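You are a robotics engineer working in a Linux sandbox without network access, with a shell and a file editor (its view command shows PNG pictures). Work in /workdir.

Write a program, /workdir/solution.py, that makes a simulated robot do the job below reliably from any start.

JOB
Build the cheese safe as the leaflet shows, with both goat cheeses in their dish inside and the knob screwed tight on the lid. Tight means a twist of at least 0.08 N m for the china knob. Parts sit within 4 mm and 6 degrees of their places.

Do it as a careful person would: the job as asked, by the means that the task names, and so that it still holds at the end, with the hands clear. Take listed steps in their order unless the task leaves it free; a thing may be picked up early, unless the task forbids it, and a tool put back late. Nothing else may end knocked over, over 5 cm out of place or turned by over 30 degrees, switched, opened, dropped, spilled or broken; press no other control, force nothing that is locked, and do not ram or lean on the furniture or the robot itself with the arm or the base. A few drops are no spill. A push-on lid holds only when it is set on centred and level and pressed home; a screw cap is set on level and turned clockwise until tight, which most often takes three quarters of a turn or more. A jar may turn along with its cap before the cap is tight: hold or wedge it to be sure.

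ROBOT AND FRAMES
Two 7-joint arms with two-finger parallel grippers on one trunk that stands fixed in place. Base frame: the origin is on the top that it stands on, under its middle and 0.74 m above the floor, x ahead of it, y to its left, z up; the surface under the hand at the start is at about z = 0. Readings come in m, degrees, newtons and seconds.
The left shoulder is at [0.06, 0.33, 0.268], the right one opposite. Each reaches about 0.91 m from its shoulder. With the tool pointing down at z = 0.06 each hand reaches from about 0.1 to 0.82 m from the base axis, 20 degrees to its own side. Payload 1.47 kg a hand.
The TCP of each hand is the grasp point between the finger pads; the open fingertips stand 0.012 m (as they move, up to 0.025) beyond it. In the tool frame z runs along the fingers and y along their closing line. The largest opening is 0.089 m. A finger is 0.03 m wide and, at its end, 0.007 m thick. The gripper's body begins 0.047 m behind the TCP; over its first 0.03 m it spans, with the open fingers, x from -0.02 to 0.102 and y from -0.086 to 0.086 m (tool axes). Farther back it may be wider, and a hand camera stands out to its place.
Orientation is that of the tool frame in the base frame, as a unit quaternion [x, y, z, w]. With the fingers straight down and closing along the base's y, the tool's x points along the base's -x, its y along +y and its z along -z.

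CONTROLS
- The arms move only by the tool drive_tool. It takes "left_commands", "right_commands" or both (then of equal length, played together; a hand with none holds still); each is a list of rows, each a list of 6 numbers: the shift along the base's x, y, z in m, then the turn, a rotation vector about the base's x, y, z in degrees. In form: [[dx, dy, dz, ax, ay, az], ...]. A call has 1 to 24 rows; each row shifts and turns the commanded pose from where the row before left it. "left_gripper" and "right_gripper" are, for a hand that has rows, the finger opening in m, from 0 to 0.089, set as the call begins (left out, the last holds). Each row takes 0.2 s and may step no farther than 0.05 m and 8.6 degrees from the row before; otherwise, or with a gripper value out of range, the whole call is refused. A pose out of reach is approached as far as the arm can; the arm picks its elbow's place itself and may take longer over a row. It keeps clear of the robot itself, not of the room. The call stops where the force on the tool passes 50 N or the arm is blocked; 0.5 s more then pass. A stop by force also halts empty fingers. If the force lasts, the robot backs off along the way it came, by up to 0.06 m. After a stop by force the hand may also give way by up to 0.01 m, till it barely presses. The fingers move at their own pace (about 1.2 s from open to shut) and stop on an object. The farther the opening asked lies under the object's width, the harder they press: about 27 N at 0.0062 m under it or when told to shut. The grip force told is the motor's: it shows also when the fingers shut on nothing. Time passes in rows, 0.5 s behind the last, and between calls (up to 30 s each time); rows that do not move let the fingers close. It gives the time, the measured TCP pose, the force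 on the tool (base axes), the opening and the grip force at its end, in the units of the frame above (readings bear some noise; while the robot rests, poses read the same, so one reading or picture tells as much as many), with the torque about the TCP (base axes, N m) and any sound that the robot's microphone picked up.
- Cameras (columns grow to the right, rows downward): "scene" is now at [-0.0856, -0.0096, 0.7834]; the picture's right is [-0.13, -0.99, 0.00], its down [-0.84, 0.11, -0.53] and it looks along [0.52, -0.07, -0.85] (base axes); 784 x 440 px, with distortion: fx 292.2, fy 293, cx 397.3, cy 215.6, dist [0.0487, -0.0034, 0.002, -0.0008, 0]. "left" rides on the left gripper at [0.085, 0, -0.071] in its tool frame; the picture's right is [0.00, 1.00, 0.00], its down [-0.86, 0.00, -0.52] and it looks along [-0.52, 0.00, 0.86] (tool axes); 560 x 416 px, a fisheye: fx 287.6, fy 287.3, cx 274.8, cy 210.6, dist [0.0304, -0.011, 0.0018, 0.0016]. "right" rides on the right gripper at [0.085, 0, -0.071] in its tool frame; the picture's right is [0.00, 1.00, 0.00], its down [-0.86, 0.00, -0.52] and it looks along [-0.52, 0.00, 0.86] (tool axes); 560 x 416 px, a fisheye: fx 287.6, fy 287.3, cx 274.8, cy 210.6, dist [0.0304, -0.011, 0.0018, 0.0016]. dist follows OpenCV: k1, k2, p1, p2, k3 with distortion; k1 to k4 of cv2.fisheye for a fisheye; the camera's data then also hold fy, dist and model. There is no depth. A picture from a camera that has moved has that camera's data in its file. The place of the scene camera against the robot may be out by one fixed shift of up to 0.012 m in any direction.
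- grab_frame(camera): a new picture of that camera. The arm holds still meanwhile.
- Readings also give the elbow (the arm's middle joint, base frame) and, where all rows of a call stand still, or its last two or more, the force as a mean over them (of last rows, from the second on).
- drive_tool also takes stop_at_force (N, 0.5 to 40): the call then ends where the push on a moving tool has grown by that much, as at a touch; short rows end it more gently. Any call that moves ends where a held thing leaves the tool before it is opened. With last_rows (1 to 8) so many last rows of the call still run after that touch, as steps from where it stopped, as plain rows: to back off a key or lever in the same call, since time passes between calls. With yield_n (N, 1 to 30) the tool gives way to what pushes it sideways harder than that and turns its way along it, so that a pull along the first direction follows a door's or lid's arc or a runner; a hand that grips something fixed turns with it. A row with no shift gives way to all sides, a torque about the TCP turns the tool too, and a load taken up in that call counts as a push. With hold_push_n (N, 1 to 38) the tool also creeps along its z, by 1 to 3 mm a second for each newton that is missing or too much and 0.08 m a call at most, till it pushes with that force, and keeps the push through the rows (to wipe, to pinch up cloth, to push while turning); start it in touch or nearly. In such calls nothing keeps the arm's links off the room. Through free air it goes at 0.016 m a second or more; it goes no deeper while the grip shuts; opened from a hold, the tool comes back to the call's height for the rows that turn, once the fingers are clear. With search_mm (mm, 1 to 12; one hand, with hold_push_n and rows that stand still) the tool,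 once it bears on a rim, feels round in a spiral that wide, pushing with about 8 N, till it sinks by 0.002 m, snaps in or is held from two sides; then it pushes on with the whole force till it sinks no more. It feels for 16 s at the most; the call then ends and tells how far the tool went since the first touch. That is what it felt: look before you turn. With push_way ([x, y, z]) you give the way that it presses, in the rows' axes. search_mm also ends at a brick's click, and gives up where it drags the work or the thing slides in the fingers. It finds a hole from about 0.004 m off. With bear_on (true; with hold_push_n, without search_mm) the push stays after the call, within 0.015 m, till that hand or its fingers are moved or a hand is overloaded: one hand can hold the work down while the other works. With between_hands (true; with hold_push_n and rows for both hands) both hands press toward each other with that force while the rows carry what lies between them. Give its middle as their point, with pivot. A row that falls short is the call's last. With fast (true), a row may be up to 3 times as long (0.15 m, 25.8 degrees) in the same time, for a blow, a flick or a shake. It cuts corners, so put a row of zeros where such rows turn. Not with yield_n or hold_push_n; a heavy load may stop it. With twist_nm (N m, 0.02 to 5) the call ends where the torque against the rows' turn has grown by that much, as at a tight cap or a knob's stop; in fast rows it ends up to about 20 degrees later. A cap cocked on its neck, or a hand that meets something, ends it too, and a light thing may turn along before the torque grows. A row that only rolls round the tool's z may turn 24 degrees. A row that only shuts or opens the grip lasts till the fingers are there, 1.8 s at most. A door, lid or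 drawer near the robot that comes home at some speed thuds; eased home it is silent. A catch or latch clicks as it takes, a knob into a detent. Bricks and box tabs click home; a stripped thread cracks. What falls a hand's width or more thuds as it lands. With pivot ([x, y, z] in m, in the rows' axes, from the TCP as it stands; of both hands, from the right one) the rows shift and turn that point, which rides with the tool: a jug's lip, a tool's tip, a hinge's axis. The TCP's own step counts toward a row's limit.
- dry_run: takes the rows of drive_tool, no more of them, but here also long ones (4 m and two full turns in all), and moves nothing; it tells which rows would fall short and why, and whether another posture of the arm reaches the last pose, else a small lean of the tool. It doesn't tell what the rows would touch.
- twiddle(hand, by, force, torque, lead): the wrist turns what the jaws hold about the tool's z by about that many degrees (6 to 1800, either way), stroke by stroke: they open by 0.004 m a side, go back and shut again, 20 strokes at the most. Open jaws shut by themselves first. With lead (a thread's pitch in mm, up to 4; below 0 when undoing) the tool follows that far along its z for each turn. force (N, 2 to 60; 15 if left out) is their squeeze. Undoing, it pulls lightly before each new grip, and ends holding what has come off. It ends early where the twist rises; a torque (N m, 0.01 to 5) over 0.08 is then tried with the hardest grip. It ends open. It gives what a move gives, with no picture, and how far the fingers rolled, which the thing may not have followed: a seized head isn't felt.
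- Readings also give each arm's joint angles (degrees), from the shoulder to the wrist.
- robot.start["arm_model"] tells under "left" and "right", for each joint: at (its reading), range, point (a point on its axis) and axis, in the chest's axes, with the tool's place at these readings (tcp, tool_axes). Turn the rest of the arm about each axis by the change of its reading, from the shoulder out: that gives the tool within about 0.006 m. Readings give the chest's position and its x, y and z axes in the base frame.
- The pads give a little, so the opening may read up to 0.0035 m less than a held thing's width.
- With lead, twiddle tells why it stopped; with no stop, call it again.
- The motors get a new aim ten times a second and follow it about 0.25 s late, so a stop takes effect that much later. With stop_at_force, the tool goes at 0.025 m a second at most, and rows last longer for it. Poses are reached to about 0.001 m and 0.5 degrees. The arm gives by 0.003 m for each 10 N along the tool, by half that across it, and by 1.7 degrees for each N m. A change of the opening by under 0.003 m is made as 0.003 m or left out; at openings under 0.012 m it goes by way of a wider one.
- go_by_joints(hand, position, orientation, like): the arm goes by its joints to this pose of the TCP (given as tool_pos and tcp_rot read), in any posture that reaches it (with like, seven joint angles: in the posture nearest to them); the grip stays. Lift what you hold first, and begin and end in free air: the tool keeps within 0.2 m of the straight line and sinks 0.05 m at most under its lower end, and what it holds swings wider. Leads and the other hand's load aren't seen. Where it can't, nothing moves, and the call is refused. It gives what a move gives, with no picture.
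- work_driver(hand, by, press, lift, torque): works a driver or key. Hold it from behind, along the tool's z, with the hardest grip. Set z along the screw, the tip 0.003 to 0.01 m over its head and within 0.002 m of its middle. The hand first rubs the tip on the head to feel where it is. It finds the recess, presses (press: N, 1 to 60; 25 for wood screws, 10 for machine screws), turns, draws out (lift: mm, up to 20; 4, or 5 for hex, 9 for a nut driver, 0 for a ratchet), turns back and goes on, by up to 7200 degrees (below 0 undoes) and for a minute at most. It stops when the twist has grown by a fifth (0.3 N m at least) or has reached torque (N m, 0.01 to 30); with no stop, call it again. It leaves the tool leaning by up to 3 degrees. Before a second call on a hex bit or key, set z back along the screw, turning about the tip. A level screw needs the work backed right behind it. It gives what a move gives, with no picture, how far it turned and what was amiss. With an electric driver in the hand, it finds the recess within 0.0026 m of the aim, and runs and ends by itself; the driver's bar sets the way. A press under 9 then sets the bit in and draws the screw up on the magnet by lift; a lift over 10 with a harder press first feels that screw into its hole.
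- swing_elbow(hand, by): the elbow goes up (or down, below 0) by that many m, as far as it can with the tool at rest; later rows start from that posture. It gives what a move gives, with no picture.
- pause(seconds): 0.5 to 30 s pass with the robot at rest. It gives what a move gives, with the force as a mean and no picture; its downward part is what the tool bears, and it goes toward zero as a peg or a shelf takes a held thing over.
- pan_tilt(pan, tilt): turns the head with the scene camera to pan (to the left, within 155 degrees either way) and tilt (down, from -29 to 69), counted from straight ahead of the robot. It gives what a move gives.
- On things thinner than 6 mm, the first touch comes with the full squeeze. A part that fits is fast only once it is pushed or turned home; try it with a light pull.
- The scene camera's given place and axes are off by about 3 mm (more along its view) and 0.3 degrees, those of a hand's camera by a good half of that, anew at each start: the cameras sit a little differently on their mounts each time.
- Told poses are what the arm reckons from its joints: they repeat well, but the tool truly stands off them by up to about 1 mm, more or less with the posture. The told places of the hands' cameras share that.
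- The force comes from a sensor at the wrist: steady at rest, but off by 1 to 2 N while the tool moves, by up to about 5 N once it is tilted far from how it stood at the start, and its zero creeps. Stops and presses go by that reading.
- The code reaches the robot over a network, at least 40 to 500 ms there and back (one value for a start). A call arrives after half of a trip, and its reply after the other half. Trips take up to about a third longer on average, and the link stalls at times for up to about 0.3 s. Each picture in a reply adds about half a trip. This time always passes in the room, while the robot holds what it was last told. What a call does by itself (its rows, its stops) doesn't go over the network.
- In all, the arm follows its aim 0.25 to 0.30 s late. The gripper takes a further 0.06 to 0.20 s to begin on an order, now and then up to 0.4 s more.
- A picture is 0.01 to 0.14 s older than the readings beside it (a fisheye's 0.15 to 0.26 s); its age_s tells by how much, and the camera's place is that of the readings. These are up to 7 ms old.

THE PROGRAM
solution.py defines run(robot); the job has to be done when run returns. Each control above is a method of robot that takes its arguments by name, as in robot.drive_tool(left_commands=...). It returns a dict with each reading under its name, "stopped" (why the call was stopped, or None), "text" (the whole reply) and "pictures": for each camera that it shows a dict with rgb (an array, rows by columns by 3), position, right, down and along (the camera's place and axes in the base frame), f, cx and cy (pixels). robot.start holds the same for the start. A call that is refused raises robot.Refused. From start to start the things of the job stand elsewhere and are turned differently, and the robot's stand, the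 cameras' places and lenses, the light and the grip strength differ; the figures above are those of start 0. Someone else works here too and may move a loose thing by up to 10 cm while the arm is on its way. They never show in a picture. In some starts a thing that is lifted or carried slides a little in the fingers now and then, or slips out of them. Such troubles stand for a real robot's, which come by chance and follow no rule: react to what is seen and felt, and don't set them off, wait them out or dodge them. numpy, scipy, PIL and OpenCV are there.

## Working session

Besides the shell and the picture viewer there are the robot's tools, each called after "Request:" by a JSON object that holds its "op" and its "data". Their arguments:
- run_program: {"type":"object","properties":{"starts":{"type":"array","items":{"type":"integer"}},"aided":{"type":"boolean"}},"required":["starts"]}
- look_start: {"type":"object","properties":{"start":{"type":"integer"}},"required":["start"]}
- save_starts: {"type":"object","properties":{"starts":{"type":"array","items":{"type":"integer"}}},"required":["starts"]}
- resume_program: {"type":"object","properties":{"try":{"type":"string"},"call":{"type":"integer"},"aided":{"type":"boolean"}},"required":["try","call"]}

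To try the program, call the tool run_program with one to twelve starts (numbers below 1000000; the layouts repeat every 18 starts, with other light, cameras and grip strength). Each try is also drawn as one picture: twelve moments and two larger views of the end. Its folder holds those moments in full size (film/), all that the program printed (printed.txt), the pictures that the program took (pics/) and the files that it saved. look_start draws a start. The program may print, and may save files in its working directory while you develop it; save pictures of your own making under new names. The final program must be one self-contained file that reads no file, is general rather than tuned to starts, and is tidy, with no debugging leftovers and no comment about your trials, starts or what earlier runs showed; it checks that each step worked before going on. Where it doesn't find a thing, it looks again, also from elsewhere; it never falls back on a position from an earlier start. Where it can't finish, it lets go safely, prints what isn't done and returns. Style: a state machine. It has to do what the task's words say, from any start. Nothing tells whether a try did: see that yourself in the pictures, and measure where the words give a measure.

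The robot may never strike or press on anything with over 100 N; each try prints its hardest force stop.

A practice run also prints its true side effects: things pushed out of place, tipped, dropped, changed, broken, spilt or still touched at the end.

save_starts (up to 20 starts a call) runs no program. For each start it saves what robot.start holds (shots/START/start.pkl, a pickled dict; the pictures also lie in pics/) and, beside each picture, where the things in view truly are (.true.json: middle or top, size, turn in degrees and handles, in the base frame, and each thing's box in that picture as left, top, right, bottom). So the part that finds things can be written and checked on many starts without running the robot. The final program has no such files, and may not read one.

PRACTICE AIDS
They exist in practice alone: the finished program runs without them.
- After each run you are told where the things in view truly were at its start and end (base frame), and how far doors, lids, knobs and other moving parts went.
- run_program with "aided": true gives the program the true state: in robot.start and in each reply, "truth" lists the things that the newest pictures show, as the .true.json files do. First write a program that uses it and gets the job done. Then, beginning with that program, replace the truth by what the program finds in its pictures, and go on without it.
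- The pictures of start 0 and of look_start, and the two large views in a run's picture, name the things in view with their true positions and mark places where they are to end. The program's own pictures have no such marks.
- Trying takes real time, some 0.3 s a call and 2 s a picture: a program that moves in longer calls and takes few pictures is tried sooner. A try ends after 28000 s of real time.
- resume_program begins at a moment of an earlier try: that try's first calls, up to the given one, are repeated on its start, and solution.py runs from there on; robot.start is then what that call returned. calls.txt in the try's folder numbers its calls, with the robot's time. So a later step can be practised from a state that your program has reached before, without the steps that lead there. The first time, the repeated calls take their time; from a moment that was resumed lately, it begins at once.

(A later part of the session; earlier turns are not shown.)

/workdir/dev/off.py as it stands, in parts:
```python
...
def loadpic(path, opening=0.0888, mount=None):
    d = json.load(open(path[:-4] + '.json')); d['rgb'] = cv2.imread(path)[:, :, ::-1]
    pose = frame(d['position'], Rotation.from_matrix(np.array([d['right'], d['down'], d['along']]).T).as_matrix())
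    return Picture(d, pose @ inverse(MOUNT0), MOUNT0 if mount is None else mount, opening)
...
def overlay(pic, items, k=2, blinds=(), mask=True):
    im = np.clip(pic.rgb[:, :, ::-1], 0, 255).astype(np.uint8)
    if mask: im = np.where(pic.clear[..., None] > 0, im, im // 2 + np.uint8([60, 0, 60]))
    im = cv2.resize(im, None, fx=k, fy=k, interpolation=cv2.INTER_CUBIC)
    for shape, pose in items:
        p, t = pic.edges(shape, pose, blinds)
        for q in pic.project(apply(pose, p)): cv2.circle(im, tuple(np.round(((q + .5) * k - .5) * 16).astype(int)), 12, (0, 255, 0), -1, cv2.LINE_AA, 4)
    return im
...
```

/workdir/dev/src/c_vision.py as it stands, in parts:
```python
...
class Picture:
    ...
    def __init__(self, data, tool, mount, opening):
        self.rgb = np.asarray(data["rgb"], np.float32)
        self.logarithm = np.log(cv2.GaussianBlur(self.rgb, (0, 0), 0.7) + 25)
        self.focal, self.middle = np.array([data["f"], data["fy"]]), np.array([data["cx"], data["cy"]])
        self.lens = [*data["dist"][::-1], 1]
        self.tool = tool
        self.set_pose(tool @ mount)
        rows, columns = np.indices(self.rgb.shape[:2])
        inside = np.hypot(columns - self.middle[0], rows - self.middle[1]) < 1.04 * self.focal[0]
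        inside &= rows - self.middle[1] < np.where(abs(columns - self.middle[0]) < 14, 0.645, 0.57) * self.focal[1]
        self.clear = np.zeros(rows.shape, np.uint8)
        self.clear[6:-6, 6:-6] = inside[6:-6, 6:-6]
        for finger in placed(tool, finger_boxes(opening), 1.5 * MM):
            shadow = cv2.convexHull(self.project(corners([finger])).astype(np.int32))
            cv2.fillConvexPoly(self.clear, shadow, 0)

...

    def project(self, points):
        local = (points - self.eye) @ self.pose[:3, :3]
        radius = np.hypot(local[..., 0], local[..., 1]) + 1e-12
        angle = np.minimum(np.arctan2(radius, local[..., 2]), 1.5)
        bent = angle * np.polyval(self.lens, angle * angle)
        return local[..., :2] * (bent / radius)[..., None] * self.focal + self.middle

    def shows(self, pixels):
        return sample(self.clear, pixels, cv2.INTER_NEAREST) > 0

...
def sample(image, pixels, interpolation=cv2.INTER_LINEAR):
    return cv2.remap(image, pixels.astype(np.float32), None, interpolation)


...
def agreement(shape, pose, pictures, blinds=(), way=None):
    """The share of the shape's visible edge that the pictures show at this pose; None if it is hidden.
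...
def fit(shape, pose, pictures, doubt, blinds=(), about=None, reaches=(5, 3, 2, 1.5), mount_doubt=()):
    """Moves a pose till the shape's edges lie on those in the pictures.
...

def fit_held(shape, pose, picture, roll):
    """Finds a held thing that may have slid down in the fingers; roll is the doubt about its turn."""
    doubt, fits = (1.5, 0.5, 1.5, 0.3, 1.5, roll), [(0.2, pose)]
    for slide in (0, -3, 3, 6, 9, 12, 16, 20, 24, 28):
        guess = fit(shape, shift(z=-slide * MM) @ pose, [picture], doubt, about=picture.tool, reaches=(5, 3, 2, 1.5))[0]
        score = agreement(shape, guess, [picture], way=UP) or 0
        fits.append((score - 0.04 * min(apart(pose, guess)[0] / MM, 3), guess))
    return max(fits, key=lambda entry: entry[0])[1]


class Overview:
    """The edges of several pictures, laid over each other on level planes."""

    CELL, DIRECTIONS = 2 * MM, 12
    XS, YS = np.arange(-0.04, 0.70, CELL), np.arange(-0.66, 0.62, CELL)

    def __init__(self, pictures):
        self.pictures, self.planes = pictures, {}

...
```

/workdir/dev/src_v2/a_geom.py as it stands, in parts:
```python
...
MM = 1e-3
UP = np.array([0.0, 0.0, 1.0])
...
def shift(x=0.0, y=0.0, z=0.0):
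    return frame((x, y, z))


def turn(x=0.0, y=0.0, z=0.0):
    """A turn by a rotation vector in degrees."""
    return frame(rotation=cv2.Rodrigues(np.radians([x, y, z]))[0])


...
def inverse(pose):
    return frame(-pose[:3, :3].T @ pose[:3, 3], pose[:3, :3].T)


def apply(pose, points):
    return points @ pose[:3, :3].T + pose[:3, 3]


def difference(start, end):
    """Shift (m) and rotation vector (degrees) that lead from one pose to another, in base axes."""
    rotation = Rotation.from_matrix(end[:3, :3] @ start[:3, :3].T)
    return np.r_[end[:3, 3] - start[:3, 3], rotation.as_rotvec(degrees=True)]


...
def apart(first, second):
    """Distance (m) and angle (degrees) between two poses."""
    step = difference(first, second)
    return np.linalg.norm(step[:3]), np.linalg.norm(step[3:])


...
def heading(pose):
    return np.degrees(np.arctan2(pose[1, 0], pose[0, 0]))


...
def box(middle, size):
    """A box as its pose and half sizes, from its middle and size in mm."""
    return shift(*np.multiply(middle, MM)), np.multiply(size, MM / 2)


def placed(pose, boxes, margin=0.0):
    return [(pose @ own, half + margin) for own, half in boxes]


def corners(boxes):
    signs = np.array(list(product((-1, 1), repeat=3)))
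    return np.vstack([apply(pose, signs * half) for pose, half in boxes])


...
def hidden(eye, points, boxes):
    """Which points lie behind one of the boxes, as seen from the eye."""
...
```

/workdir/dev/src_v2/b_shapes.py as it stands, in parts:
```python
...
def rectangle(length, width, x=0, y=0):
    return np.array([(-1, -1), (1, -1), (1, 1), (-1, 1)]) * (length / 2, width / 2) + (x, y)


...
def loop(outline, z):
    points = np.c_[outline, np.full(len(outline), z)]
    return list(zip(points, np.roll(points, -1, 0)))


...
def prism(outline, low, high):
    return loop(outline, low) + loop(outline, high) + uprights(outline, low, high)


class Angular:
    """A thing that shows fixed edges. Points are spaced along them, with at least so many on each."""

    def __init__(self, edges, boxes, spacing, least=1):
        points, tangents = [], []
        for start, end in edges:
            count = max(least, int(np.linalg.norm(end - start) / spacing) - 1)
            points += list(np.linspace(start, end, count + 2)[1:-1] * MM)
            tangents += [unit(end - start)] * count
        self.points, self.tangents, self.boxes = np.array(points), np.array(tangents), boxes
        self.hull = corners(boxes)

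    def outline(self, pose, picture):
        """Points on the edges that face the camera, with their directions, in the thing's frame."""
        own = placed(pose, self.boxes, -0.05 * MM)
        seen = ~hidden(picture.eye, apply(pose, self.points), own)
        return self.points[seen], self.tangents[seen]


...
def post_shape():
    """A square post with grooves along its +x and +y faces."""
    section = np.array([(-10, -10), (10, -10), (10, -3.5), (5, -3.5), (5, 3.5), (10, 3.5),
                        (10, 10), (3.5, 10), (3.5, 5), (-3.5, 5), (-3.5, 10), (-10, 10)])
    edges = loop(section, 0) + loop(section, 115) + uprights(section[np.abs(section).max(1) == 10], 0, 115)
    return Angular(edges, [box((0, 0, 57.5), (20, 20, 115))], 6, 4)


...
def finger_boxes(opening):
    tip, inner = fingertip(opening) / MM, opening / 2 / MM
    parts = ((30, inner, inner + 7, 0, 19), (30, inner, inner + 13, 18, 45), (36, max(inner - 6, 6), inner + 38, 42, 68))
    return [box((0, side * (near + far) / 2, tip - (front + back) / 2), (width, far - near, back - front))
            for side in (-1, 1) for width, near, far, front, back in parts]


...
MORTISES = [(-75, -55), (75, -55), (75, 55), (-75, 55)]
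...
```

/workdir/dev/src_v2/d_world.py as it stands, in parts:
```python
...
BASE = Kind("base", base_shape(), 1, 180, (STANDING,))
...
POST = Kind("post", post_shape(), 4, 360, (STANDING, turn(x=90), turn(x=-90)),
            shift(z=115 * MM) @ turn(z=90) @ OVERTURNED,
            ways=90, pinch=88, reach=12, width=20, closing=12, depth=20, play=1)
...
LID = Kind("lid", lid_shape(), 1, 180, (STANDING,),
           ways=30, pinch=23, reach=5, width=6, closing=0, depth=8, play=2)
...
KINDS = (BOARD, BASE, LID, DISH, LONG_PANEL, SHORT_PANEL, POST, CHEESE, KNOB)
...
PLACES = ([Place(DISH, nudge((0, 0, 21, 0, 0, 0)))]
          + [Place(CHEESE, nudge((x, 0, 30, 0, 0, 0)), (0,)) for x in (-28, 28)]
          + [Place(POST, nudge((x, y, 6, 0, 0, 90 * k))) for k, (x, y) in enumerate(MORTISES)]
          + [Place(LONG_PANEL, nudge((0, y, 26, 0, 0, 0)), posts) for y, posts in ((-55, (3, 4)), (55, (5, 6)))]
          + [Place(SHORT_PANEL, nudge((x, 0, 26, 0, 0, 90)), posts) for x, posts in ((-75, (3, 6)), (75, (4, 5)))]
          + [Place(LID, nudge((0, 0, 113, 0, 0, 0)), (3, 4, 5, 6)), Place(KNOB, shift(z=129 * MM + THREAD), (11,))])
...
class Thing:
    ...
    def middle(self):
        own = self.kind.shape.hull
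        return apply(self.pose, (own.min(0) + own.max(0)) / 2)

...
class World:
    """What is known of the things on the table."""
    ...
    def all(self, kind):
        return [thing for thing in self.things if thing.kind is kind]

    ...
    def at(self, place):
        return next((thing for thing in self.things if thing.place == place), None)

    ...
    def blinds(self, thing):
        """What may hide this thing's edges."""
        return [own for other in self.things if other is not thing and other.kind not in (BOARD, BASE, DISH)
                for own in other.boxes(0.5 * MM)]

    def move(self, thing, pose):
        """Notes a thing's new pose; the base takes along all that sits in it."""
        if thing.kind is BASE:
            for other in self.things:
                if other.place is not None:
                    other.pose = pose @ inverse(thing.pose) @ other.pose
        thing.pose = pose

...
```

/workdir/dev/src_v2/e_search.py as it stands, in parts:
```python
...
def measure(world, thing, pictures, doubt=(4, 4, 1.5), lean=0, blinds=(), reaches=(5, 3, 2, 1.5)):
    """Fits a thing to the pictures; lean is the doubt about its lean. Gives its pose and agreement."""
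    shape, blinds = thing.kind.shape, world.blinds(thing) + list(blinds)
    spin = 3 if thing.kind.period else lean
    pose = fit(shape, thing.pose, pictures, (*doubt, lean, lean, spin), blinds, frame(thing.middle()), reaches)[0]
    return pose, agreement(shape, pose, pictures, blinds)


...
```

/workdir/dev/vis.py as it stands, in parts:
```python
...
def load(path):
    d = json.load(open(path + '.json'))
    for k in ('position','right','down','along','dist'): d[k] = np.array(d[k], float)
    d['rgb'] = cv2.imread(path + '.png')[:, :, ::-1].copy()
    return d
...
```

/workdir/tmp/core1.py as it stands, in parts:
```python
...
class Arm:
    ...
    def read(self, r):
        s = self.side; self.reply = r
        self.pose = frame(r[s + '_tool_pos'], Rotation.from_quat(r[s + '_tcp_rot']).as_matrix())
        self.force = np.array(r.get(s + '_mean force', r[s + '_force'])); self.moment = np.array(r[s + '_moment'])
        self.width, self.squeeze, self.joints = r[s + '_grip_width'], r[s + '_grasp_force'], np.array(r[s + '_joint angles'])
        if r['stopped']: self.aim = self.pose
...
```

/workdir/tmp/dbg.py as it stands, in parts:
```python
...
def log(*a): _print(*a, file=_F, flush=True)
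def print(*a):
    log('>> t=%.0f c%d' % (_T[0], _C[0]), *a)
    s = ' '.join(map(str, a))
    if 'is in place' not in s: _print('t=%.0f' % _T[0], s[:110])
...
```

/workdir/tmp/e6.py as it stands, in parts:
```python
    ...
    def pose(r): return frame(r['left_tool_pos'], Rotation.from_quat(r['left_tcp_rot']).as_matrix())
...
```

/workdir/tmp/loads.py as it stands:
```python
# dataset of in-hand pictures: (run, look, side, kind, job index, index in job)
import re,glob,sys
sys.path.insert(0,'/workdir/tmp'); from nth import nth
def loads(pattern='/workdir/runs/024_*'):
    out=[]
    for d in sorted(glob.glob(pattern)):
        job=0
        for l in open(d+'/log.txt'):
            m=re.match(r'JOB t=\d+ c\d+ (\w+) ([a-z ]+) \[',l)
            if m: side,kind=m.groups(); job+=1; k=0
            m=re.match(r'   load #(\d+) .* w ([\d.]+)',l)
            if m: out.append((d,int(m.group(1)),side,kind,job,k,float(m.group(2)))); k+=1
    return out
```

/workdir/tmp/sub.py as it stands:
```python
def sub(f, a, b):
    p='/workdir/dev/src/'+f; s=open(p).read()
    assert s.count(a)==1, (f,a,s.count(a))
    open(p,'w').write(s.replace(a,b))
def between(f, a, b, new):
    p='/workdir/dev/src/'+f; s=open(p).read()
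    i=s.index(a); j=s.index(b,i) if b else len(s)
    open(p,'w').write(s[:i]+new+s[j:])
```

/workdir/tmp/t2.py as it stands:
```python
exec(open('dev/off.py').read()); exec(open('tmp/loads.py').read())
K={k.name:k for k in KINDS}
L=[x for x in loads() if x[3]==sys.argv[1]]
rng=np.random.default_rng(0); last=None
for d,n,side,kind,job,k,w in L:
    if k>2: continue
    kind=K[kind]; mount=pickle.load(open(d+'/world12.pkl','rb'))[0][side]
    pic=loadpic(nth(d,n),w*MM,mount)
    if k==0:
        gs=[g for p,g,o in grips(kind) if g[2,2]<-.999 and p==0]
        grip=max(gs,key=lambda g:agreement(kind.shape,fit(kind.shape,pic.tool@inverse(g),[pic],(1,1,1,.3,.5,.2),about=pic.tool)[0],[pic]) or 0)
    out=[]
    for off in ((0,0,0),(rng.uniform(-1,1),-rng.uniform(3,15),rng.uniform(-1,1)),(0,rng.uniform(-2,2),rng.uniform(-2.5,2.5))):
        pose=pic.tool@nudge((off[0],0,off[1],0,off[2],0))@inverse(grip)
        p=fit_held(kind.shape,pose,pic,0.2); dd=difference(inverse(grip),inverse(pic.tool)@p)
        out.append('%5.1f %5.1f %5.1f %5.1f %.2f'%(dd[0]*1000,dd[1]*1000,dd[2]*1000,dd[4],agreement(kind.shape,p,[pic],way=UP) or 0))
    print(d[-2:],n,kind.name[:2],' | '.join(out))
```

View /workdir/tmp/m.png

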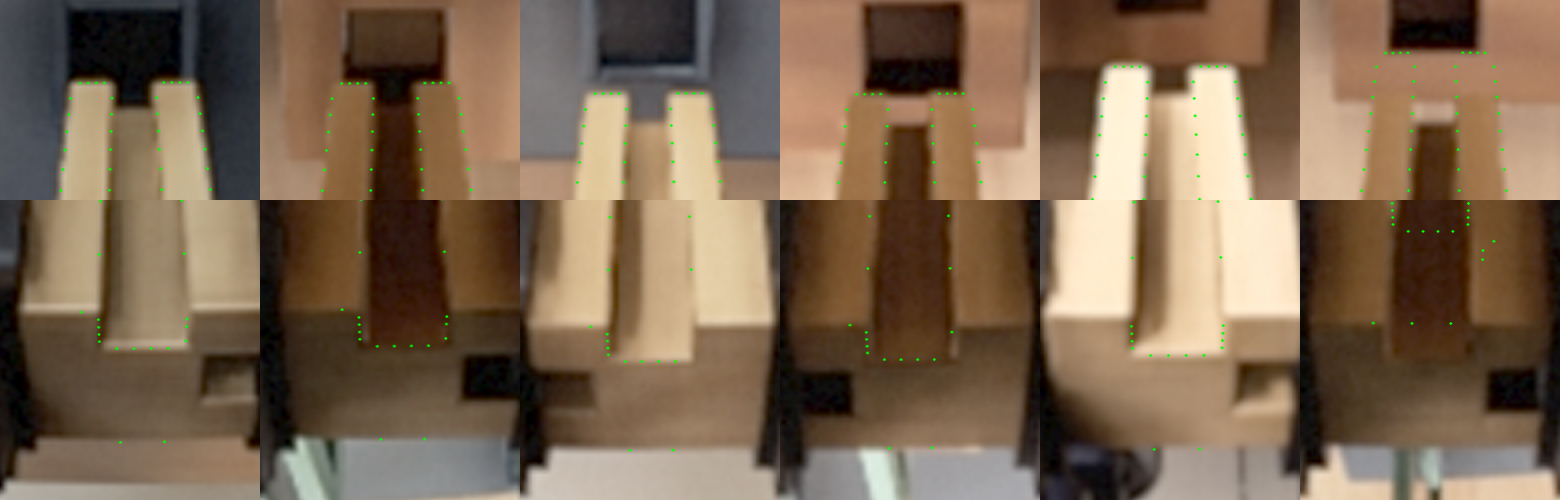

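```bash
cd /workdir && cat > tmp/ed.py <<'EOF'
exec(open('tmp/sub.py').read())
f='b_shapes.py'
sub(f,'''    def __init__(self, edges, boxes, spacing, least=1):''','''    def __init__(self, edges, boxes, spacing, least=1, solids=None):''')
sub(f,'''        self.hull = corners(boxes)

''','''        self.hull, self.solids = corners(boxes), solids or boxes

''')
sub(f,"own = placed(pose, self.boxes, -0.05 * MM)","own = placed(pose, self.solids, -0.05 * MM)")
sub(f,'''    return Angular(edges, [box((0, 0, 57.5), (20, 20, 115))], 6, 4)''','''    pieces = ((-2.5, -2.5, 15, 15), (0, -6.75, 20, 6.5), (-6.75, 0, 6.5, 20), (6.75, 6.75, 6.5, 6.5))
    solids = [box((x, y, 57.5), (length, width, 115)) for x, y, length, width in pieces]
    return Angular(edges, [box((0, 0, 57.5), (20, 20, 115))], 6, 4, solids)''')
f='c_vision.py'
sub(f,'''        for finger in placed(tool, finger_boxes(opening), 1.5 * MM):
''','''        self.field, self.pads = self.clear.copy(), placed(tool, finger_boxes(opening)[::3], -0.3 * MM)
        for finger in placed(tool, finger_boxes(opening), 1.5 * MM):
''')
sub(f,'''    def project(self, points):''','''    def in_hand(self):
        """The picture for a look at what the fingers hold: that lies before them, not behind."""
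        other = copy.copy(self)
        other.clear = self.field
        return other

    def project(self, points):''')
between(f,"def fit_held","class Overview",'''def fit_held(shape, pose, picture, roll):
    """Finds a held thing that may have slid or turned in the fingers; roll is the doubt about its turn."""
    pictures, fits = [picture.in_hand()], [(0.2, pose)]
    for slide in (0, -3, 3, 6, 9, 12, 15, 18, 21, 24, 27):
        guess = shift(z=-slide * MM) @ pose
        for doubt, reaches in (((0.1, 0.5, 1.5, 0, 0, 0), (5, 3)), ((1, 0.5, 1, 0.3, 1, roll), (5, 3, 2, 1.5))):
            guess = fit(shape, guess, pictures, doubt, picture.pads, picture.tool, reaches)[0]
        score = agreement(shape, guess, pictures, picture.pads, UP) or 0
        fits.append((score - 0.03 * min(apart(pose, guess)[0] / MM, 3), guess))
    return max(fits, key=lambda entry: entry[0])[1]


''')
EOF
python3 tmp/ed.py; sed -i 's/agreement(kind.shape,p,\[pic\],way=UP)/agreement(kind.shape,p,[pic.in_hand()],pic.pads,UP)/' tmp/t2.py; sed -i 's/agreement(kind.shape,fit(kind.shape,pic.tool@inverse(g),\[pic\],(1,1,1,.3,.5,.2),about=pic.tool)\[0\],\[pic\])/agreement(kind.shape,fit(kind.shape,pic.tool@inverse(g),[pic.in_hand()],(1,1,1,.3,.5,.2),pic.pads,pic.tool)[0],[pic.in_hand()],pic.pads,UP)/' tmp/t2.py; time python3 tmp/t2.py post
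```

```text
38 37 po   1.3  -0.8   1.2   0.7 0.71 |   1.4  -0.8   0.8   0.5 0.73 |   1.2  -0.8   1.7   0.9 0.71
38 38 po   0.2  -0.7   2.0   0.3 0.52 |   2.1  -0.7  -2.5   0.9 0.53 |   1.9  -0.7  -1.7   1.6 0.53
38 39 po   0.6  -0.6   1.9   0.5 0.40 |   0.8  -0.6   1.7   0.4 0.42 |   0.6  -0.6   2.1   0.6 0.40
38 49 po   0.8  -0.8   0.0   0.7 0.80 |   0.7  -0.8   0.3   0.8 0.82 |   0.8  -0.8  -0.1   0.6 0.80
38 50 po  -0.2  -0.8   0.6   0.3 0.51 |  -0.4  -0.8   1.1   0.6 0.54 |  -0.3  -0.8   0.7   0.4 0.52
38 51 po   0.2  -0.7   0.3   0.4 0.39 |   0.1  -0.7   0.7   0.6 0.40 |   0.2  -0.7   0.5   0.5 0.39
38 58 po   1.0  -0.2   0.6   0.9 0.76 |   1.1  -0.2   0.2   0.7 0.77 |   1.0  -0.2   0.6   0.9 0.76
38 59 po   0.1  -0.2   0.8   0.4 0.52 |   0.0  -0.2   1.1   0.6 0.53 |   0.1  -0.2   0.7   0.4 0.51
38 60 po   0.3  -0.1   0.8   0.5 0.48 |   0.3  -0.1   0.8   0.5 0.49 |   0.3  -0.1   0.8   0.4 0.47
38 70 po   1.6  -0.7   1.0   1.0 0.78 |   1.6  -0.7   1.1   1.0 0.79 |   1.6  -0.7   1.1   1.1 0.79
38 71 po   0.8  -0.6   1.2   0.6 0.42 |   1.0  -0.6   1.0   0.5 0.44 |   0.8  -0.6   1.1   0.4 0.42
38 72 po   1.1  -0.6   1.2   0.7 0.38 |   1.0  -0.6   1.6   1.0 0.36 |  -3.9   0.0  -1.2  -2.2 0.03
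38 80 po   2.9  -0.6   0.3   1.2 0.78 |   2.9  -0.6   0.1   1.2 0.77 |   3.0  -0.5   0.0   1.1 0.76
38 81 po   3.1  -0.7   0.1   1.2 0.75 |   3.2  -0.7   0.1   1.2 0.75 |   3.1  -0.7   0.1   1.2 0.74
38 82 po   3.1  -0.6   0.4   1.4 0.72 |   3.3  -0.6  -0.1   1.2 0.71 |   3.2  -0.6   0.2   1.3 0.72
38 87 po   1.1  -0.3   0.5   0.8 0.67 |   1.1  -0.3   0.6   1.0 0.69 |   1.1  -0.3   0.5   0.8 0.67
38 88 po   1.3  -0.9   0.1   0.7 0.44 |   1.4  -0.9  -0.3   0.4 0.42 |   1.3  -0.9   0.1   0.6 0.43
38 89 po   1.5  -0.8   0.1   0.8 0.47 |   1.6  -0.8  -0.1   0.7 0.45 |   1.5  -0.8   0.2   1.0 0.50
47 37 po   1.1  -0.3   0.7   0.6 0.83 |   1.3  -0.3   0.3   0.4 0.83 |   1.1  -0.3   1.0   0.8 0.81
47 38 po   0.9  -0.1   0.7   0.5 0.59 |   1.1  -0.1   0.5   0.5 0.60 |   1.0  -0.1   1.0   0.7 0.59
47 39 po   1.2  -0.0   0.7   0.6 0.51 |   1.2  -0.0   0.8   0.7 0.51 |   1.2  -0.0   0.6   0.5 0.51
47 44 po   1.2   0.7   1.0   0.7 0.86 |   1.2   0.7   1.1   0.8 0.87 |   1.2   0.7   1.2   0.8 0.86
47 45 po   0.8   0.7   0.9   0.5 0.50 |   0.8   0.7   0.9   0.5 0.50 |   0.8   0.7   1.1   0.6 0.48
47 46 po   1.2   0.8   0.8   0.6 0.55 |   1.3   0.8   0.7   0.5 0.56 |  -0.8   0.8   5.2  -0.7 0.36
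47 51 po   1.1  -0.2   1.1   0.6 0.64 |   1.0  -0.2   1.4   0.8 0.63 |   1.1  -0.2   0.9   0.5 0.63
47 52 po   0.9  -0.4   1.1   0.7 0.64 |   0.8  -0.4   1.2   0.7 0.64 |   0.8  -0.4   0.9   0.5 0.64
47 53 po   0.9  -0.3   1.1   0.7 0.79 |   1.0  -0.3   1.1   0.7 0.79 |   0.9  -0.2   1.0   0.6 0.79
47 58 po   1.0  -0.1   0.8   0.7 0.82 |   1.0  -0.0   0.9   0.8 0.82 |   1.0  -0.1   0.8   0.7 0.81
47 59 po   0.9  -0.3   0.7   0.7 0.89 |   1.0  -0.3   0.7   0.7 0.89 |   0.9  -0.3   0.7   0.7 0.88
47 60 po   1.0  -0.2   0.8   0.8 0.86 |   1.2  -0.2   0.6   0.7 0.85 |   1.1  -0.2   0.9   0.9 0.86
54 37 po  -0.0  -0.5   0.6   0.3 0.87 |  -0.1  -0.5   0.8   0.4 0.82 |   0.0  -0.5   0.4   0.2 0.86
54 38 po  -0.3  -0.1   0.7   0.1 0.53 |  -0.1  -0.1   0.4  -0.0 0.52 |  -0.3  -0.1   0.3  -0.1 0.50
54 39 po  -0.4  -0.1   0.7   0.0 0.59 |  -0.4  -0.1   0.7   0.1 0.59 |  -0.4  -0.1   0.9   0.2 0.58
54 44 po   0.4   0.4   0.3   0.5 0.75 |   0.3   0.4   0.5   0.6 0.76 |   0.4   0.4   0.3   0.5 0.75
54 45 po   0.3   0.5   0.4   0.6 0.79 |   0.3   0.5   0.5   0.6 0.79 |   0.3   0.5   0.6   0.7 0.80
54 46 po   0.3   0.6   0.5   0.6 0.76 |   0.4   0.6   0.3   0.5 0.75 |   0.3   0.6   0.6   0.7 0.77
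54 51 po  -0.6  -0.4  -0.8   0.0 0.80 |  -0.5  -0.4  -1.2  -0.1 0.79 |  -0.6  -0.4  -0.6   0.1 0.80
54 52 po  -0.8  -0.3  -0.6  -0.1 0.64 |  -1.0  -0.3  -0.2   0.1 0.65 |  -0.8  -0.3  -0.6  -0.0 0.64
54 53 po  -0.8  -0.3  -0.6  -0.1 0.64 |  -1.0  -0.3  -0.3   0.1 0.66 |   5.2   0.1  -0.4   2.9 0.48
54 63 po  -0.2  -0.3  -0.9   0.2 0.80 |  -0.2  -0.3  -0.8   0.2 0.81 |  -0.5  -0.3  -0.1   0.5 0.81
54 64 po  -0.4  -0.0  -0.8  -0.0 0.73 |  -0.5  -0.0  -0.6   0.1 0.73 |  -0.4  -0.0  -0.8   0.0 0.73
54 65 po  -0.5  -0.1  -0.8  -0.0 0.59 |  -0.5  -0.1  -0.9  -0.1 0.59 |  -0.5  -0.1  -0.7   0.1 0.59
54 110 po  -3.3  -0.7  29.0  -1.2 0.65 |   1.8  -0.5  15.7   1.1 0.52 |  -3.0  -0.7  28.0  -1.5 0.59
54 111 po  -3.2  -0.6  29.4  -0.9 0.40 |   1.6  -0.5  16.0   1.1 0.35 |  -3.4  -0.6  30.3  -0.7 0.43
54 112 po   2.4  -0.4  28.7   1.3 0.47 |   2.0  -0.6  15.1   0.8 0.36 |   1.6  -0.6  16.4   1.3 0.39
54 117 po   0.9   0.6  -0.2   0.6 0.81 |   0.9   0.6  -0.4   0.5 0.79 |   0.8   0.6  -0.3   0.5 0.80
54 118 po   0.7   0.5  -0.3   0.4 0.79 |   0.8   0.5  -0.5   0.3 0.79 |   0.5   0.6  -0.5   0.1 0.74
54 119 po   0.5   0.6  -0.2   0.3 0.67 |   0.7   0.6  -0.3   0.4 0.67 |   1.1   0.6  -0.0   0.9 0.60
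real	0m13.316s
user	0m13.378s
sys	0m0.136s
```

```bash
cd /workdir && cat > tmp/t3.py <<'EOF'
exec(open('dev/off.py').read()); exec(open('tmp/loads.py').read())
d='runs/024_start38'
mounts,things=pickle.load(open(sorted(glob.glob(d+'/world*.pkl'),key=lambda f:int(f.split('world')[1][:-4]))[0],'rb'))
base=[p for n,p,pl in things if n=='base'][0]
ims=[]
for n in (104,109,110,111,113):
    f=nth(d,n); side=f.split('_')[-1][:-4]; pic=loadpic(f,.006 if n>104 else .024,mounts[side])
    w=World(); b=Thing(BASE,base.copy()); w.things=[b]
    for k in range(9): w.things.append(Thing(PLACES[k].kind,base@PLACES[k].pose,k))
    p,s=measure(w,b,[pic],(3,3,0.1),0,reaches=(8,5,3,2,1.5)); w.move(b,p); out='%d base %.2f %s %.1f'%(n,s or 0,(p[:3,3]*1000).round(1),heading(p))
    items=[]
    for k in (3,4,5,6):
        t=w.at(k); nominal=b.pose@PLACES[k].pose
        p=fit(POST.shape,t.pose,[pic],(0.2,0.2,0.1,1.5,1.5,2),w.blinds(t),t.pose@shift(z=.01),(8,5,3,2,1.5))[0]; s=agreement(POST.shape,p,[pic],w.blinds(t))
        top=apply(inverse(b.pose),apply(p,np.array([0,0,.115])))*1000-PLACES[k].pose[:3,3]*1000
        out+=' | %d %.2f top %5.1f %5.1f'%(k,s or 0,top[0],top[1]); items.append((POST.shape,p))
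    print(out)
    if n in (110,104): ims.append(overlay(pic,items,k=3,mask=False)[200:900,100:1000])
cv2.imwrite('tmp/m.png',np.hstack(ims))
EOF
python3 tmp/t3.py
```

```text
104 base 0.32 [390.1   2.3   0.7] 0.9 | 3 0.64 top  -0.5   0.1 | 4 0.56 top  -0.7  -2.3 | 5 0.61 top   0.7  -2.5 | 6 0.54 top   2.2  -0.4
109 base 0.51 [390.6   0.5   0.7] 0.1 | 3 0.62 top  -0.2   0.3 | 4 0.56 top  -0.6   0.4 | 5 0.25 top   0.7  -5.1 | 6 0.20 top   0.9   1.2
110 base 0.47 [393.9   0.1   0.7] -0.1 | 3 0.44 top  -3.0   0.3 | 4 0.51 top  -3.2   1.0 | 5 0.29 top  -1.7  -3.6 | 6 0.46 top  -3.1   0.0
111 base 0.48 [394.3   0.4   0.7] 0.0 | 3 0.36 top  -3.6   0.2 | 4 0.56 top  -3.9   0.6 | 5 0.32 top  -3.1  -4.0 | 6 0.42 top  -3.7   0.3
113 base 0.48 [394.2   0.4   0.7] 0.1 | 3 0.41 top  -3.6   0.4 | 4 0.52 top  -3.9   0.5 | 5 0.29 top  -2.7  -3.9 | 6 0.33 top  -3.6   0.1
```

View /workdir/tmp/m.png

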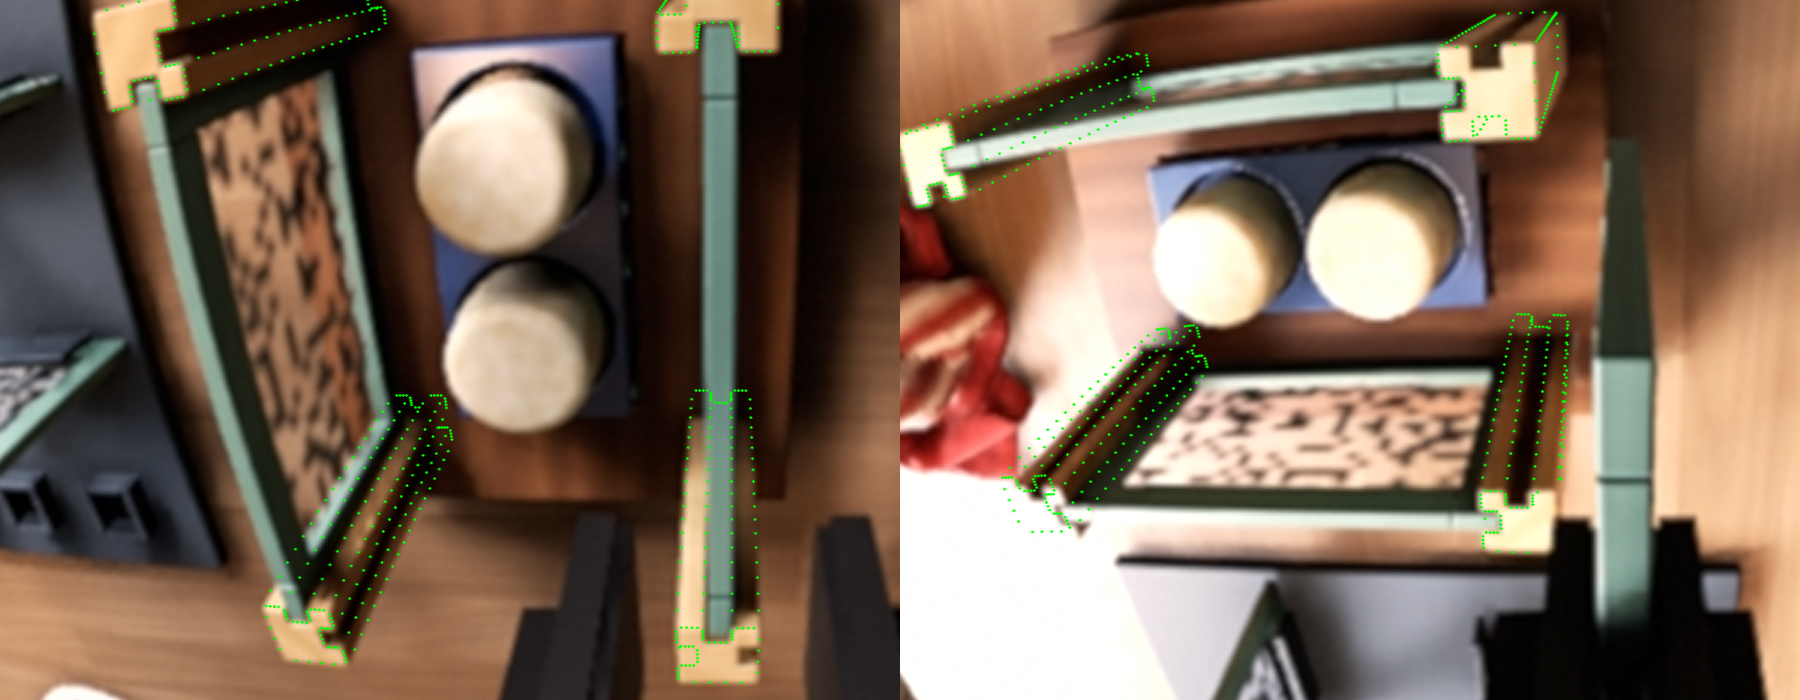

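```bash
cd /workdir && sed -n '/lid is in place/,$p' runs/024_start47/log.txt | grep -v "unreachable" | cut -c1-330 | head -12; grep -n "^JOB.*post\|>> .*post\|SURVEY\|see post.* 0\.[0-4]" runs/024_start38/log.txt | cut -c1-190 | head -24
```

```text
>> t=1770 c1233 The lid is in place.
JOB t=1784 c1263 left knob [ 176.7 -211.    16.8] tilt 0 -> place None [200.  20.   0.] pick [546.6 -77.7  44.  167.7   0.    0. ] put [333.2 -65.8  42.7 185.8   0.    0. ]
   see knob #155 0.83 [-0.6 -0.9 -0.4  0.  -0.  -0. ]
   see knob #156 0.69 [-0.5 -0.3 -0.3 -0.  -0.   0. ]
   ! 1820.8  ['left hand out of reach, approached as far as the arm can: row 4 (row 4: the arm would meet the other arm; short by 0.004 m and 0.0 degrees)'] [ 175.9 -204.7   50.6]
>> t=1821 c1273 APPROACH: the left hand did not get where it was sent
   grip 48.2 -> w 48.2 F 0.0
   ! 1822.7  ['left hand out of reach, approached as far as the arm can: row 1 (row 1: the arm would meet the other arm; short by 0.01 m and 0.0 degrees)'] [ 175.9 -204.8   50.7]
>> t=1823 c1275 RECOVER: the left hand did not get where it was sent
   grip 48.2 -> w 48.2 F 0.0
   ! 1824.6  ['left hand out of reach, approached as far as the arm can: row 1 (row 1: the arm would meet the other arm; short by 0.01 m and 0.0 degrees)'] [ 175.9 -204.8   50.7]
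>> t=1825 c1277 RECOVER: the left hand did not get where it was sent
1:SURVEY t=97 c40 #12 base [390   2  14] t0; board [389 301   3] t0; board [ 391 -259    2] t0; lid [ 469 -259   36] t0; dish [ 332 -198   19] t0; long  [404 354  58] t0; long  [504 354  57]
41:JOB t=298 c156 left post [274.6 209.6  68.7] tilt 0 -> place 6 [315.4  57.3   6.7] pick [246.1 -29.3 112.2 208.2   0.    0. ] put [373.6 -46.9 107.7 137.    0.    0. ]
42:   see post #34 0.68 [-0.6  0.   0.1  0.  -0.   1.4]
43:   see post #35 0.73 [-0.3 -0.   0.1 -0.   0.  -0.7]
44:   see post #36 0.72 [ 0.1  0.1  0.1  0.  -0.   0. ]
65:>> t=406 c244 INSERT: the post does not go into its place
70:   see post #45 0.65 [-0.1 -0.4  0.1  0.  -0.  -0.7]
71:>> t=440 c271 The post is set down.
72:JOB t=440 c273 left post [273.7 209.3  69.1] tilt 0 -> place 6 [315.1  56.5   5.6] pick [245.4 -29.4 112.6 208.4   0.    0. ] put [374.  -47.  106.6 137.2   0.    0. ]
75:   see post #48 0.73 [-0.3  0.1 -0.2  0.   0.  -0.3]
97:   see post #54 0.61 [ 0.3  0.6  0.   0.   0.  -1.4]
98:>> t=558 c375 The post is in place.
99:JOB t=558 c377 left post [274.7 269.3  68.6] tilt 0 -> place 5 [465.3  56.7   5.3] pick [223.1 -15.8 112.1 193.    0.    0. ] put [488.8 -34.  106.3 124.2   0.    0. ]
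100:   see post #55 0.67 [-0.2  0.3  0.1  0.  -0.   2.1]
101:   see post #56 0.75 [-0.7  0.  -0.   0.   0.   0.2]
102:   see post #57 0.72 [ 0.5  0.1  0.1 -0.  -0.  -0.9]
128:>> t=696 c497 INSERT: the post does not go into its place
133:   see post #66 0.65 [ 0.4 -0.6  0.1  0.  -0.   0. ]
134:>> t=734 c527 The post is set down.
135:JOB t=734 c529 left post [274.6 269.1  69. ] tilt 0 -> place 5 [463.6  56.7   5.3] pick [223.  -15.9 112.5 194.5   0.    0. ] put [487.4 -34.1 106.3 124.2   0.    0. ]
136:   see post #67 0.65 [-0.7  0.   0.   0.  -0.   0.4]
163:>> t=862 c640 The post is in place.
164:JOB t=862 c642 left post [273.7 390.   67.2] tilt 0 -> place 3 [313.8 -54.    5. ] pick [222.   15.7 110.7 162.3   0.    0. ] put [460.3 -56.5 106.  236.7   0.    0. ]
165:   see post #77 0.61 [-0.6 -0.5  0.1  0.   0.   1.7]
```

```bash
cd /workdir && cat > tmp/t3.py <<'EOF'
exec(open('dev/off.py').read()); exec(open('tmp/loads.py').read())
import re
for d in ('runs/024_start38','runs/024_start47'):
    mounts,things=pickle.load(open(d+'/world12.pkl','rb'))
    w=World(); K={k.name:k for k in KINDS}; w.things=[Thing(K[n],p) for n,p,pl in things]
    sv=[loadpic(nth(d,n),mount=mounts['right' if n<7 else 'left']) for n in (1,2,3,7,8,9)]
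    for t in w.all(POST):
        print(d[-2:],'survey',(t.pose[:3,3]*1000).round(),['%.2f'%(agreement(POST.shape,t.pose@turn(z=a),sv,w.blinds(t)) or 0) for a in (0,90,180,270)])
    L=open(d+'/log.txt').read().split('\n'); done=set()
    for i,l in enumerate(L):
        m=re.match(r'JOB t=\d+ c\d+ (\w+) post \[([^\]]+)\]',l)
        if m:
            xyz=np.array(m.group(2).split(),float)/1000; t=min(w.all(POST),key=lambda t:np.linalg.norm(t.middle()-xyz))
            if id(t) in done: continue
            done.add(id(t)); out=[]
            for l2 in L[i+1:i+4]:
                n=int(re.search(r'#(\d+)',l2).group(1)); pic=loadpic(nth(d,n),.038,mounts[m.group(1)])
                p,s=measure(w,t,[pic],(3,3,.5),0,reaches=(8,5,3,2,1.5))
                out.append(' '.join('%.2f'%(agreement(POST.shape,p@turn(z=a),[pic],w.blinds(t)) or 0) for a in (0,90,180,270)))
            print('   close',xyz[1],' | '.join(out))
EOF
python3 tmp/t3.py
```

```text
38 survey [275. 210.  11.] ['0.50', '0.50', '0.34', '0.37']
38 survey [274. 390.  10.] ['0.45', '0.39', '0.44', '0.47']
38 survey [275. 269.  11.] ['0.51', '0.46', '0.42', '0.50']
38 survey [274. 330.  10.] ['0.52', '0.50', '0.38', '0.43']
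   close 0.20959999999999998 0.67 0.53 0.47 0.63 | 0.72 0.57 0.48 0.66 | 0.70 0.55 0.47 0.65
   close 0.2693 0.68 0.63 0.55 0.63 | 0.71 0.66 0.48 0.56 | 0.70 0.65 0.46 0.55
   close 0.39 0.61 0.43 0.48 0.64 | 0.58 0.39 0.49 0.64 | 0.54 0.33 0.37 0.56
   close 0.3296 0.65 0.52 0.24 0.32 | 0.46 0.37 0.18 0.23 | 0.62 0.56 0.30 0.35
47 survey [275. 330.  12.] ['0.55', '0.52', '0.39', '0.44']
47 survey [275. 390.  12.] ['0.56', '0.50', '0.46', '0.54']
47 survey [275. 210.  11.] ['0.54', '0.51', '0.34', '0.40']
47 survey [275. 270.  11.] ['0.56', '0.50', '0.43', '0.51']
   close 0.21009999999999998 0.72 0.66 0.53 0.64 | 0.63 0.49 0.47 0.61 | 0.60 0.47 0.41 0.56
   close 0.38980000000000004 0.73 0.64 0.51 0.64 | 0.64 0.61 0.44 0.49 | 0.62 0.55 0.45 0.56
   close 0.27 0.64 0.61 0.47 0.55 | 0.62 0.53 0.42 0.54 | 0.75 0.63 0.48 0.63
   close 0.33 0.76 0.62 0.32 0.41 | 0.69 0.53 0.25 0.36 | 0.76 0.59 0.27 0.41
```

```bash
cd /workdir && cat > tmp/ed.py <<'EOF'
exec(open('tmp/sub.py').read())
sub('c_vision.py',"class Overview:",'''def notches(pose, pictures, blinds):
    """For each side of a standing post, how unlike the plain middle of its top the spot of a groove looks."""
    spots = np.array([(x, y, 115) for x in (6.5, 8) for y in (-2, 0, 2)] + [(0, 0, 115)]) * MM
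    points = np.array([apply(pose @ turn(z=angle), spots) for angle in (0, 90, 180, 270)])
    contrasts = [np.zeros(4)]
    for picture in pictures:
        pixels = picture.project(points)
        if picture.shows(pixels).all() and not hidden(picture.eye, points.reshape(-1, 3), blinds).any():
            colours = sample(picture.logarithm, pixels)
            contrasts.append(np.tanh(2 * np.linalg.norm(colours[:, :-1] - colours[:, -1:], axis=2)).mean(1))
    return np.sum(contrasts, 0) / max(len(contrasts) - 1, 1)


class Overview:''')
EOF
python3 tmp/ed.py; cat > tmp/t3.py <<'EOF'
exec(open('dev/off.py').read()); exec(open('tmp/loads.py').read())
import re
f=lambda v:' '.join('%.2f'%x for x in v)
for d in ('runs/024_start38','runs/024_start47','runs/024_start54'):
    mounts,things=pickle.load(open(d+'/world12.pkl','rb'))
    w=World(); K={k.name:k for k in KINDS}; w.things=[Thing(K[n],p) for n,p,pl in things]
    sv=[loadpic(nth(d,n),mount=mounts['right' if n<7 else 'left']) for n in (1,2,3,7,8,9)]
    L=open(d+'/log.txt').read().split('\n'); done=set()
    for i,l in enumerate(L):
        m=re.match(r'JOB t=\d+ c\d+ (\w+) post \[([^\]]+)\]',l)
        if m:
            xyz=np.array(m.group(2).split(),float)/1000; t=min(w.all(POST),key=lambda t:np.linalg.norm(t.middle()-xyz))
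            if id(t) in done: continue
            done.add(id(t)); out=[f(notches(t.pose,sv,w.blinds(t)))]
            for l2 in L[i+1:i+4]:
                n=int(re.search(r'#(\d+)',l2).group(1)); pic=loadpic(nth(d,n),.038,mounts[m.group(1)])
                p,s=measure(w,t,[pic],(3,3,.5),0,reaches=(8,5,3,2,1.5))
                out.append(f(notches(p,[pic],w.blinds(t))))
            print(d[-2:],'%.2f'%xyz[1],' | '.join(out))
EOF
python3 tmp/t3.py
```

```text
38 0.21 0.69 0.86 0.10 0.18 | 0.53 0.20 0.12 0.10 | 0.72 0.22 0.11 0.13 | 0.79 0.66 0.21 0.13
38 0.27 0.96 0.78 0.14 0.13 | 0.96 0.57 0.31 0.23 | 0.78 0.56 0.14 0.17 | 0.68 0.83 0.11 0.21
38 0.39 0.59 0.06 0.31 0.98 | 0.35 0.02 0.26 0.94 | 0.54 0.07 0.29 0.76 | 0.75 0.23 0.21 0.59
38 0.33 0.65 0.88 0.30 0.30 | 1.00 0.95 0.25 0.21 | 0.99 0.99 0.47 0.80 | 1.00 1.00 0.80 0.94
47 0.21 0.94 0.94 0.12 0.16 | 0.67 0.88 0.08 0.13 | 0.40 0.43 0.08 0.26 | 0.83 0.47 0.30 0.15
47 0.39 0.99 0.86 0.08 0.21 | 1.00 0.49 0.07 0.19 | 0.92 0.44 0.10 0.14 | 0.61 0.86 0.10 0.20
47 0.27 0.98 0.90 0.19 0.21 | 1.00 1.00 0.21 0.28 | 0.99 1.00 0.71 0.24 | 0.97 1.00 0.77 0.47
47 0.33 0.85 0.93 0.24 0.22 | 1.00 0.95 0.32 0.27 | 1.00 0.98 0.26 0.33 | 1.00 1.00 0.44 0.49
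54 0.18 0.81 0.91 0.26 0.27 | 0.36 0.76 0.35 0.23 | 0.67 0.63 0.30 0.19 | 0.75 0.33 0.25 0.28
54 0.06 0.96 0.99 0.08 0.16 | 0.98 1.00 0.17 0.20 | 0.41 0.88 0.48 0.21 | 1.00 0.66 0.41 0.57
54 0.12 0.99 0.87 0.22 0.23 | 1.00 0.36 0.28 0.22 | 1.00 0.61 0.25 0.26 | 0.72 0.79 0.11 0.21
54 0.24 0.99 0.98 0.06 0.11 | 1.00 0.97 0.03 0.25 | 0.98 0.58 0.70 0.29 | 0.99 1.00 0.82 0.21
```

```bash
cd /workdir && cat > tmp/t3.py <<'EOF'
exec(open('dev/off.py').read()); exec(open('tmp/loads.py').read())
import re
def base2():
    edges = prism(rectangle(196, 156), 0, 26) + loop(rectangle(119, 59), 26)
    for x, y in MORTISES: edges += loop(rectangle(21, 21, x, y), 26)
    return Angular(edges, [box((0, 0, 13), (196, 156, 26))], 3)
def lid2(lo=8):
    return Angular(prism(rectangle(188, 148), lo, 16), LID.shape.boxes, 3)
for d in ('runs/024_start38','runs/024_start47','runs/024_start54'):
    mounts,things=pickle.load(open(d+'/world12.pkl','rb'))
    K={k.name:k for k in KINDS}
    for kind,alt,ns in ((BASE,base2(),(2,3,4,5,6,8,9,10,11,12)),(LID,lid2(),(1,2,3))):
      pose=[p for n,p,pl in things if n==kind.name][0]
      for shape in (kind.shape,alt):
        R=[]
        for n in ns:
            pic=loadpic(nth(d,n),mount=mounts['right' if n<7 else 'left'])
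            for dx,dy in ((3,0),(-3,0),(0,3),(0,-3)):
                p=fit(shape,shift(dx*MM,dy*MM)@pose,[pic],(3,3,.5,0,0,3),reaches=(8,5,3,2,1.5))[0]; s=agreement(shape,p,[pic])
                if s: R.append(np.r_[difference(pose,p)[:3]*1000,s])
        R=np.array(R); print(d[-2:],kind.name,'mean',R.mean(0),'sd',R.std(0),'max',abs(R[:,:2]).max().round(1))
EOF
python3 tmp/t3.py
```

```text
38 base mean [ 0.45  0.09 -0.56  0.72] sd [0.57 0.73 0.18 0.05] max 1.2
38 base mean [ 0.47  0.09 -0.58  0.71] sd [0.58 0.74 0.17 0.05] max 1.2
38 lid mean [ 1.08 -0.09 -0.31  0.77] sd [0.08 0.39 0.36 0.03] max 1.2
38 lid mean [ 1.46 -0.25 -0.45  0.63] sd [0.08 0.79 0.18 0.06] max 1.6
47 base mean [ 0.09 -0.04 -0.34  0.69] sd [0.65 0.44 0.29 0.02] max 1.5
47 base mean [ 0.1  -0.03 -0.41  0.68] sd [0.66 0.45 0.28 0.04] max 1.5
47 lid mean [-0.26 -0.07 -0.29  0.74] sd [0.62 0.23 0.27 0.02] max 1.0
47 lid mean [ 0.13 -0.12 -0.39  0.62] sd [0.57 0.5  0.18 0.04] max 0.9
54 base mean [-0.05  0.02 -0.39  0.7 ] sd [0.6  0.59 0.25 0.05] max 1.4
54 base mean [-0.04 -0.02 -0.42  0.69] sd [0.59 0.57 0.25 0.06] max 1.4
54 lid mean [ 0.23 -0.37 -0.37  0.77] sd [0.09 0.42 0.19 0.03] max 0.9
54 lid mean [ 0.73 -1.87 -0.34  0.66] sd [0.1  2.35 0.32 0.05] max 5.2
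```

```bash
cd /workdir && ls runs/024_start54 runs/024_start54/film; tail -5 runs/024_start54/printed.txt | cut -c1-1500; grep -n "see " runs/024_start54/log.txt | tail -12
```

```text
runs/024_start54:
calls.txt
film
film.png
log.txt
pics
printed.txt
solution.py
world106.pkl
world12.pkl
world79.pkl
world88.pkl
world97.pkl

runs/024_start54/film:
00_0s.png
01_59s.png
02_138s.png
03_202s.png
04_318s.png
05_499s.png
06_760s.png
07_988s.png
08_1231s.png
09_1441s.png
10_1774s.png
11_2138s.png
t=2117 time: 2116.7
left_tool_pos: [0.3477, -0.1265, 0.1677]
left_tcp_rot: [-0.192, 0.981, 0.005, 0.007]
left_force: 
t=2138 The cheese safe is built.
285:   see post #155 -1.00 [0. 0. 0. 0. 0. 0.]
286:   see lid #155 0.83 [-0.3  0.5  0.5 -0.   0.   0.4]
305:   see knob #156 0.72 [-0.  -0.6 -0.4  0.   0.   0. ]
306:   see knob #157 0.76 [-1.1 -0.1 -0.5 -0.  -0.  -0. ]
307:   see knob #158 0.73 [-0.7  0.4 -0.3 -0.  -0.   0. ]
313:   see knob #162 0.81 [-0.6  0.9 -0.3 -0.  -0.  -0. ]
317:   see knob #163 0.88 [ 0.2 -0.5 -0.2  0.   0.   0. ]
318:   see knob #164 0.69 [-0.1  0.1 -0.  -0.  -0.  -0. ]
319:   see knob #165 0.56 [-0.3  0.3 -0.2 -0.  -0.   0. ]
324:   see lid #168 0.65 [-0.5  0.1 -0.6  0.  -0.   0.2]
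428:   see lid #169 0.64 [ 3.  -1.2 -0.2 -0.  -0.  -3.9]
429:   see knob #169 0.93 [ 3.3 -1.   0.1 -0.   0.  -0. ]
```

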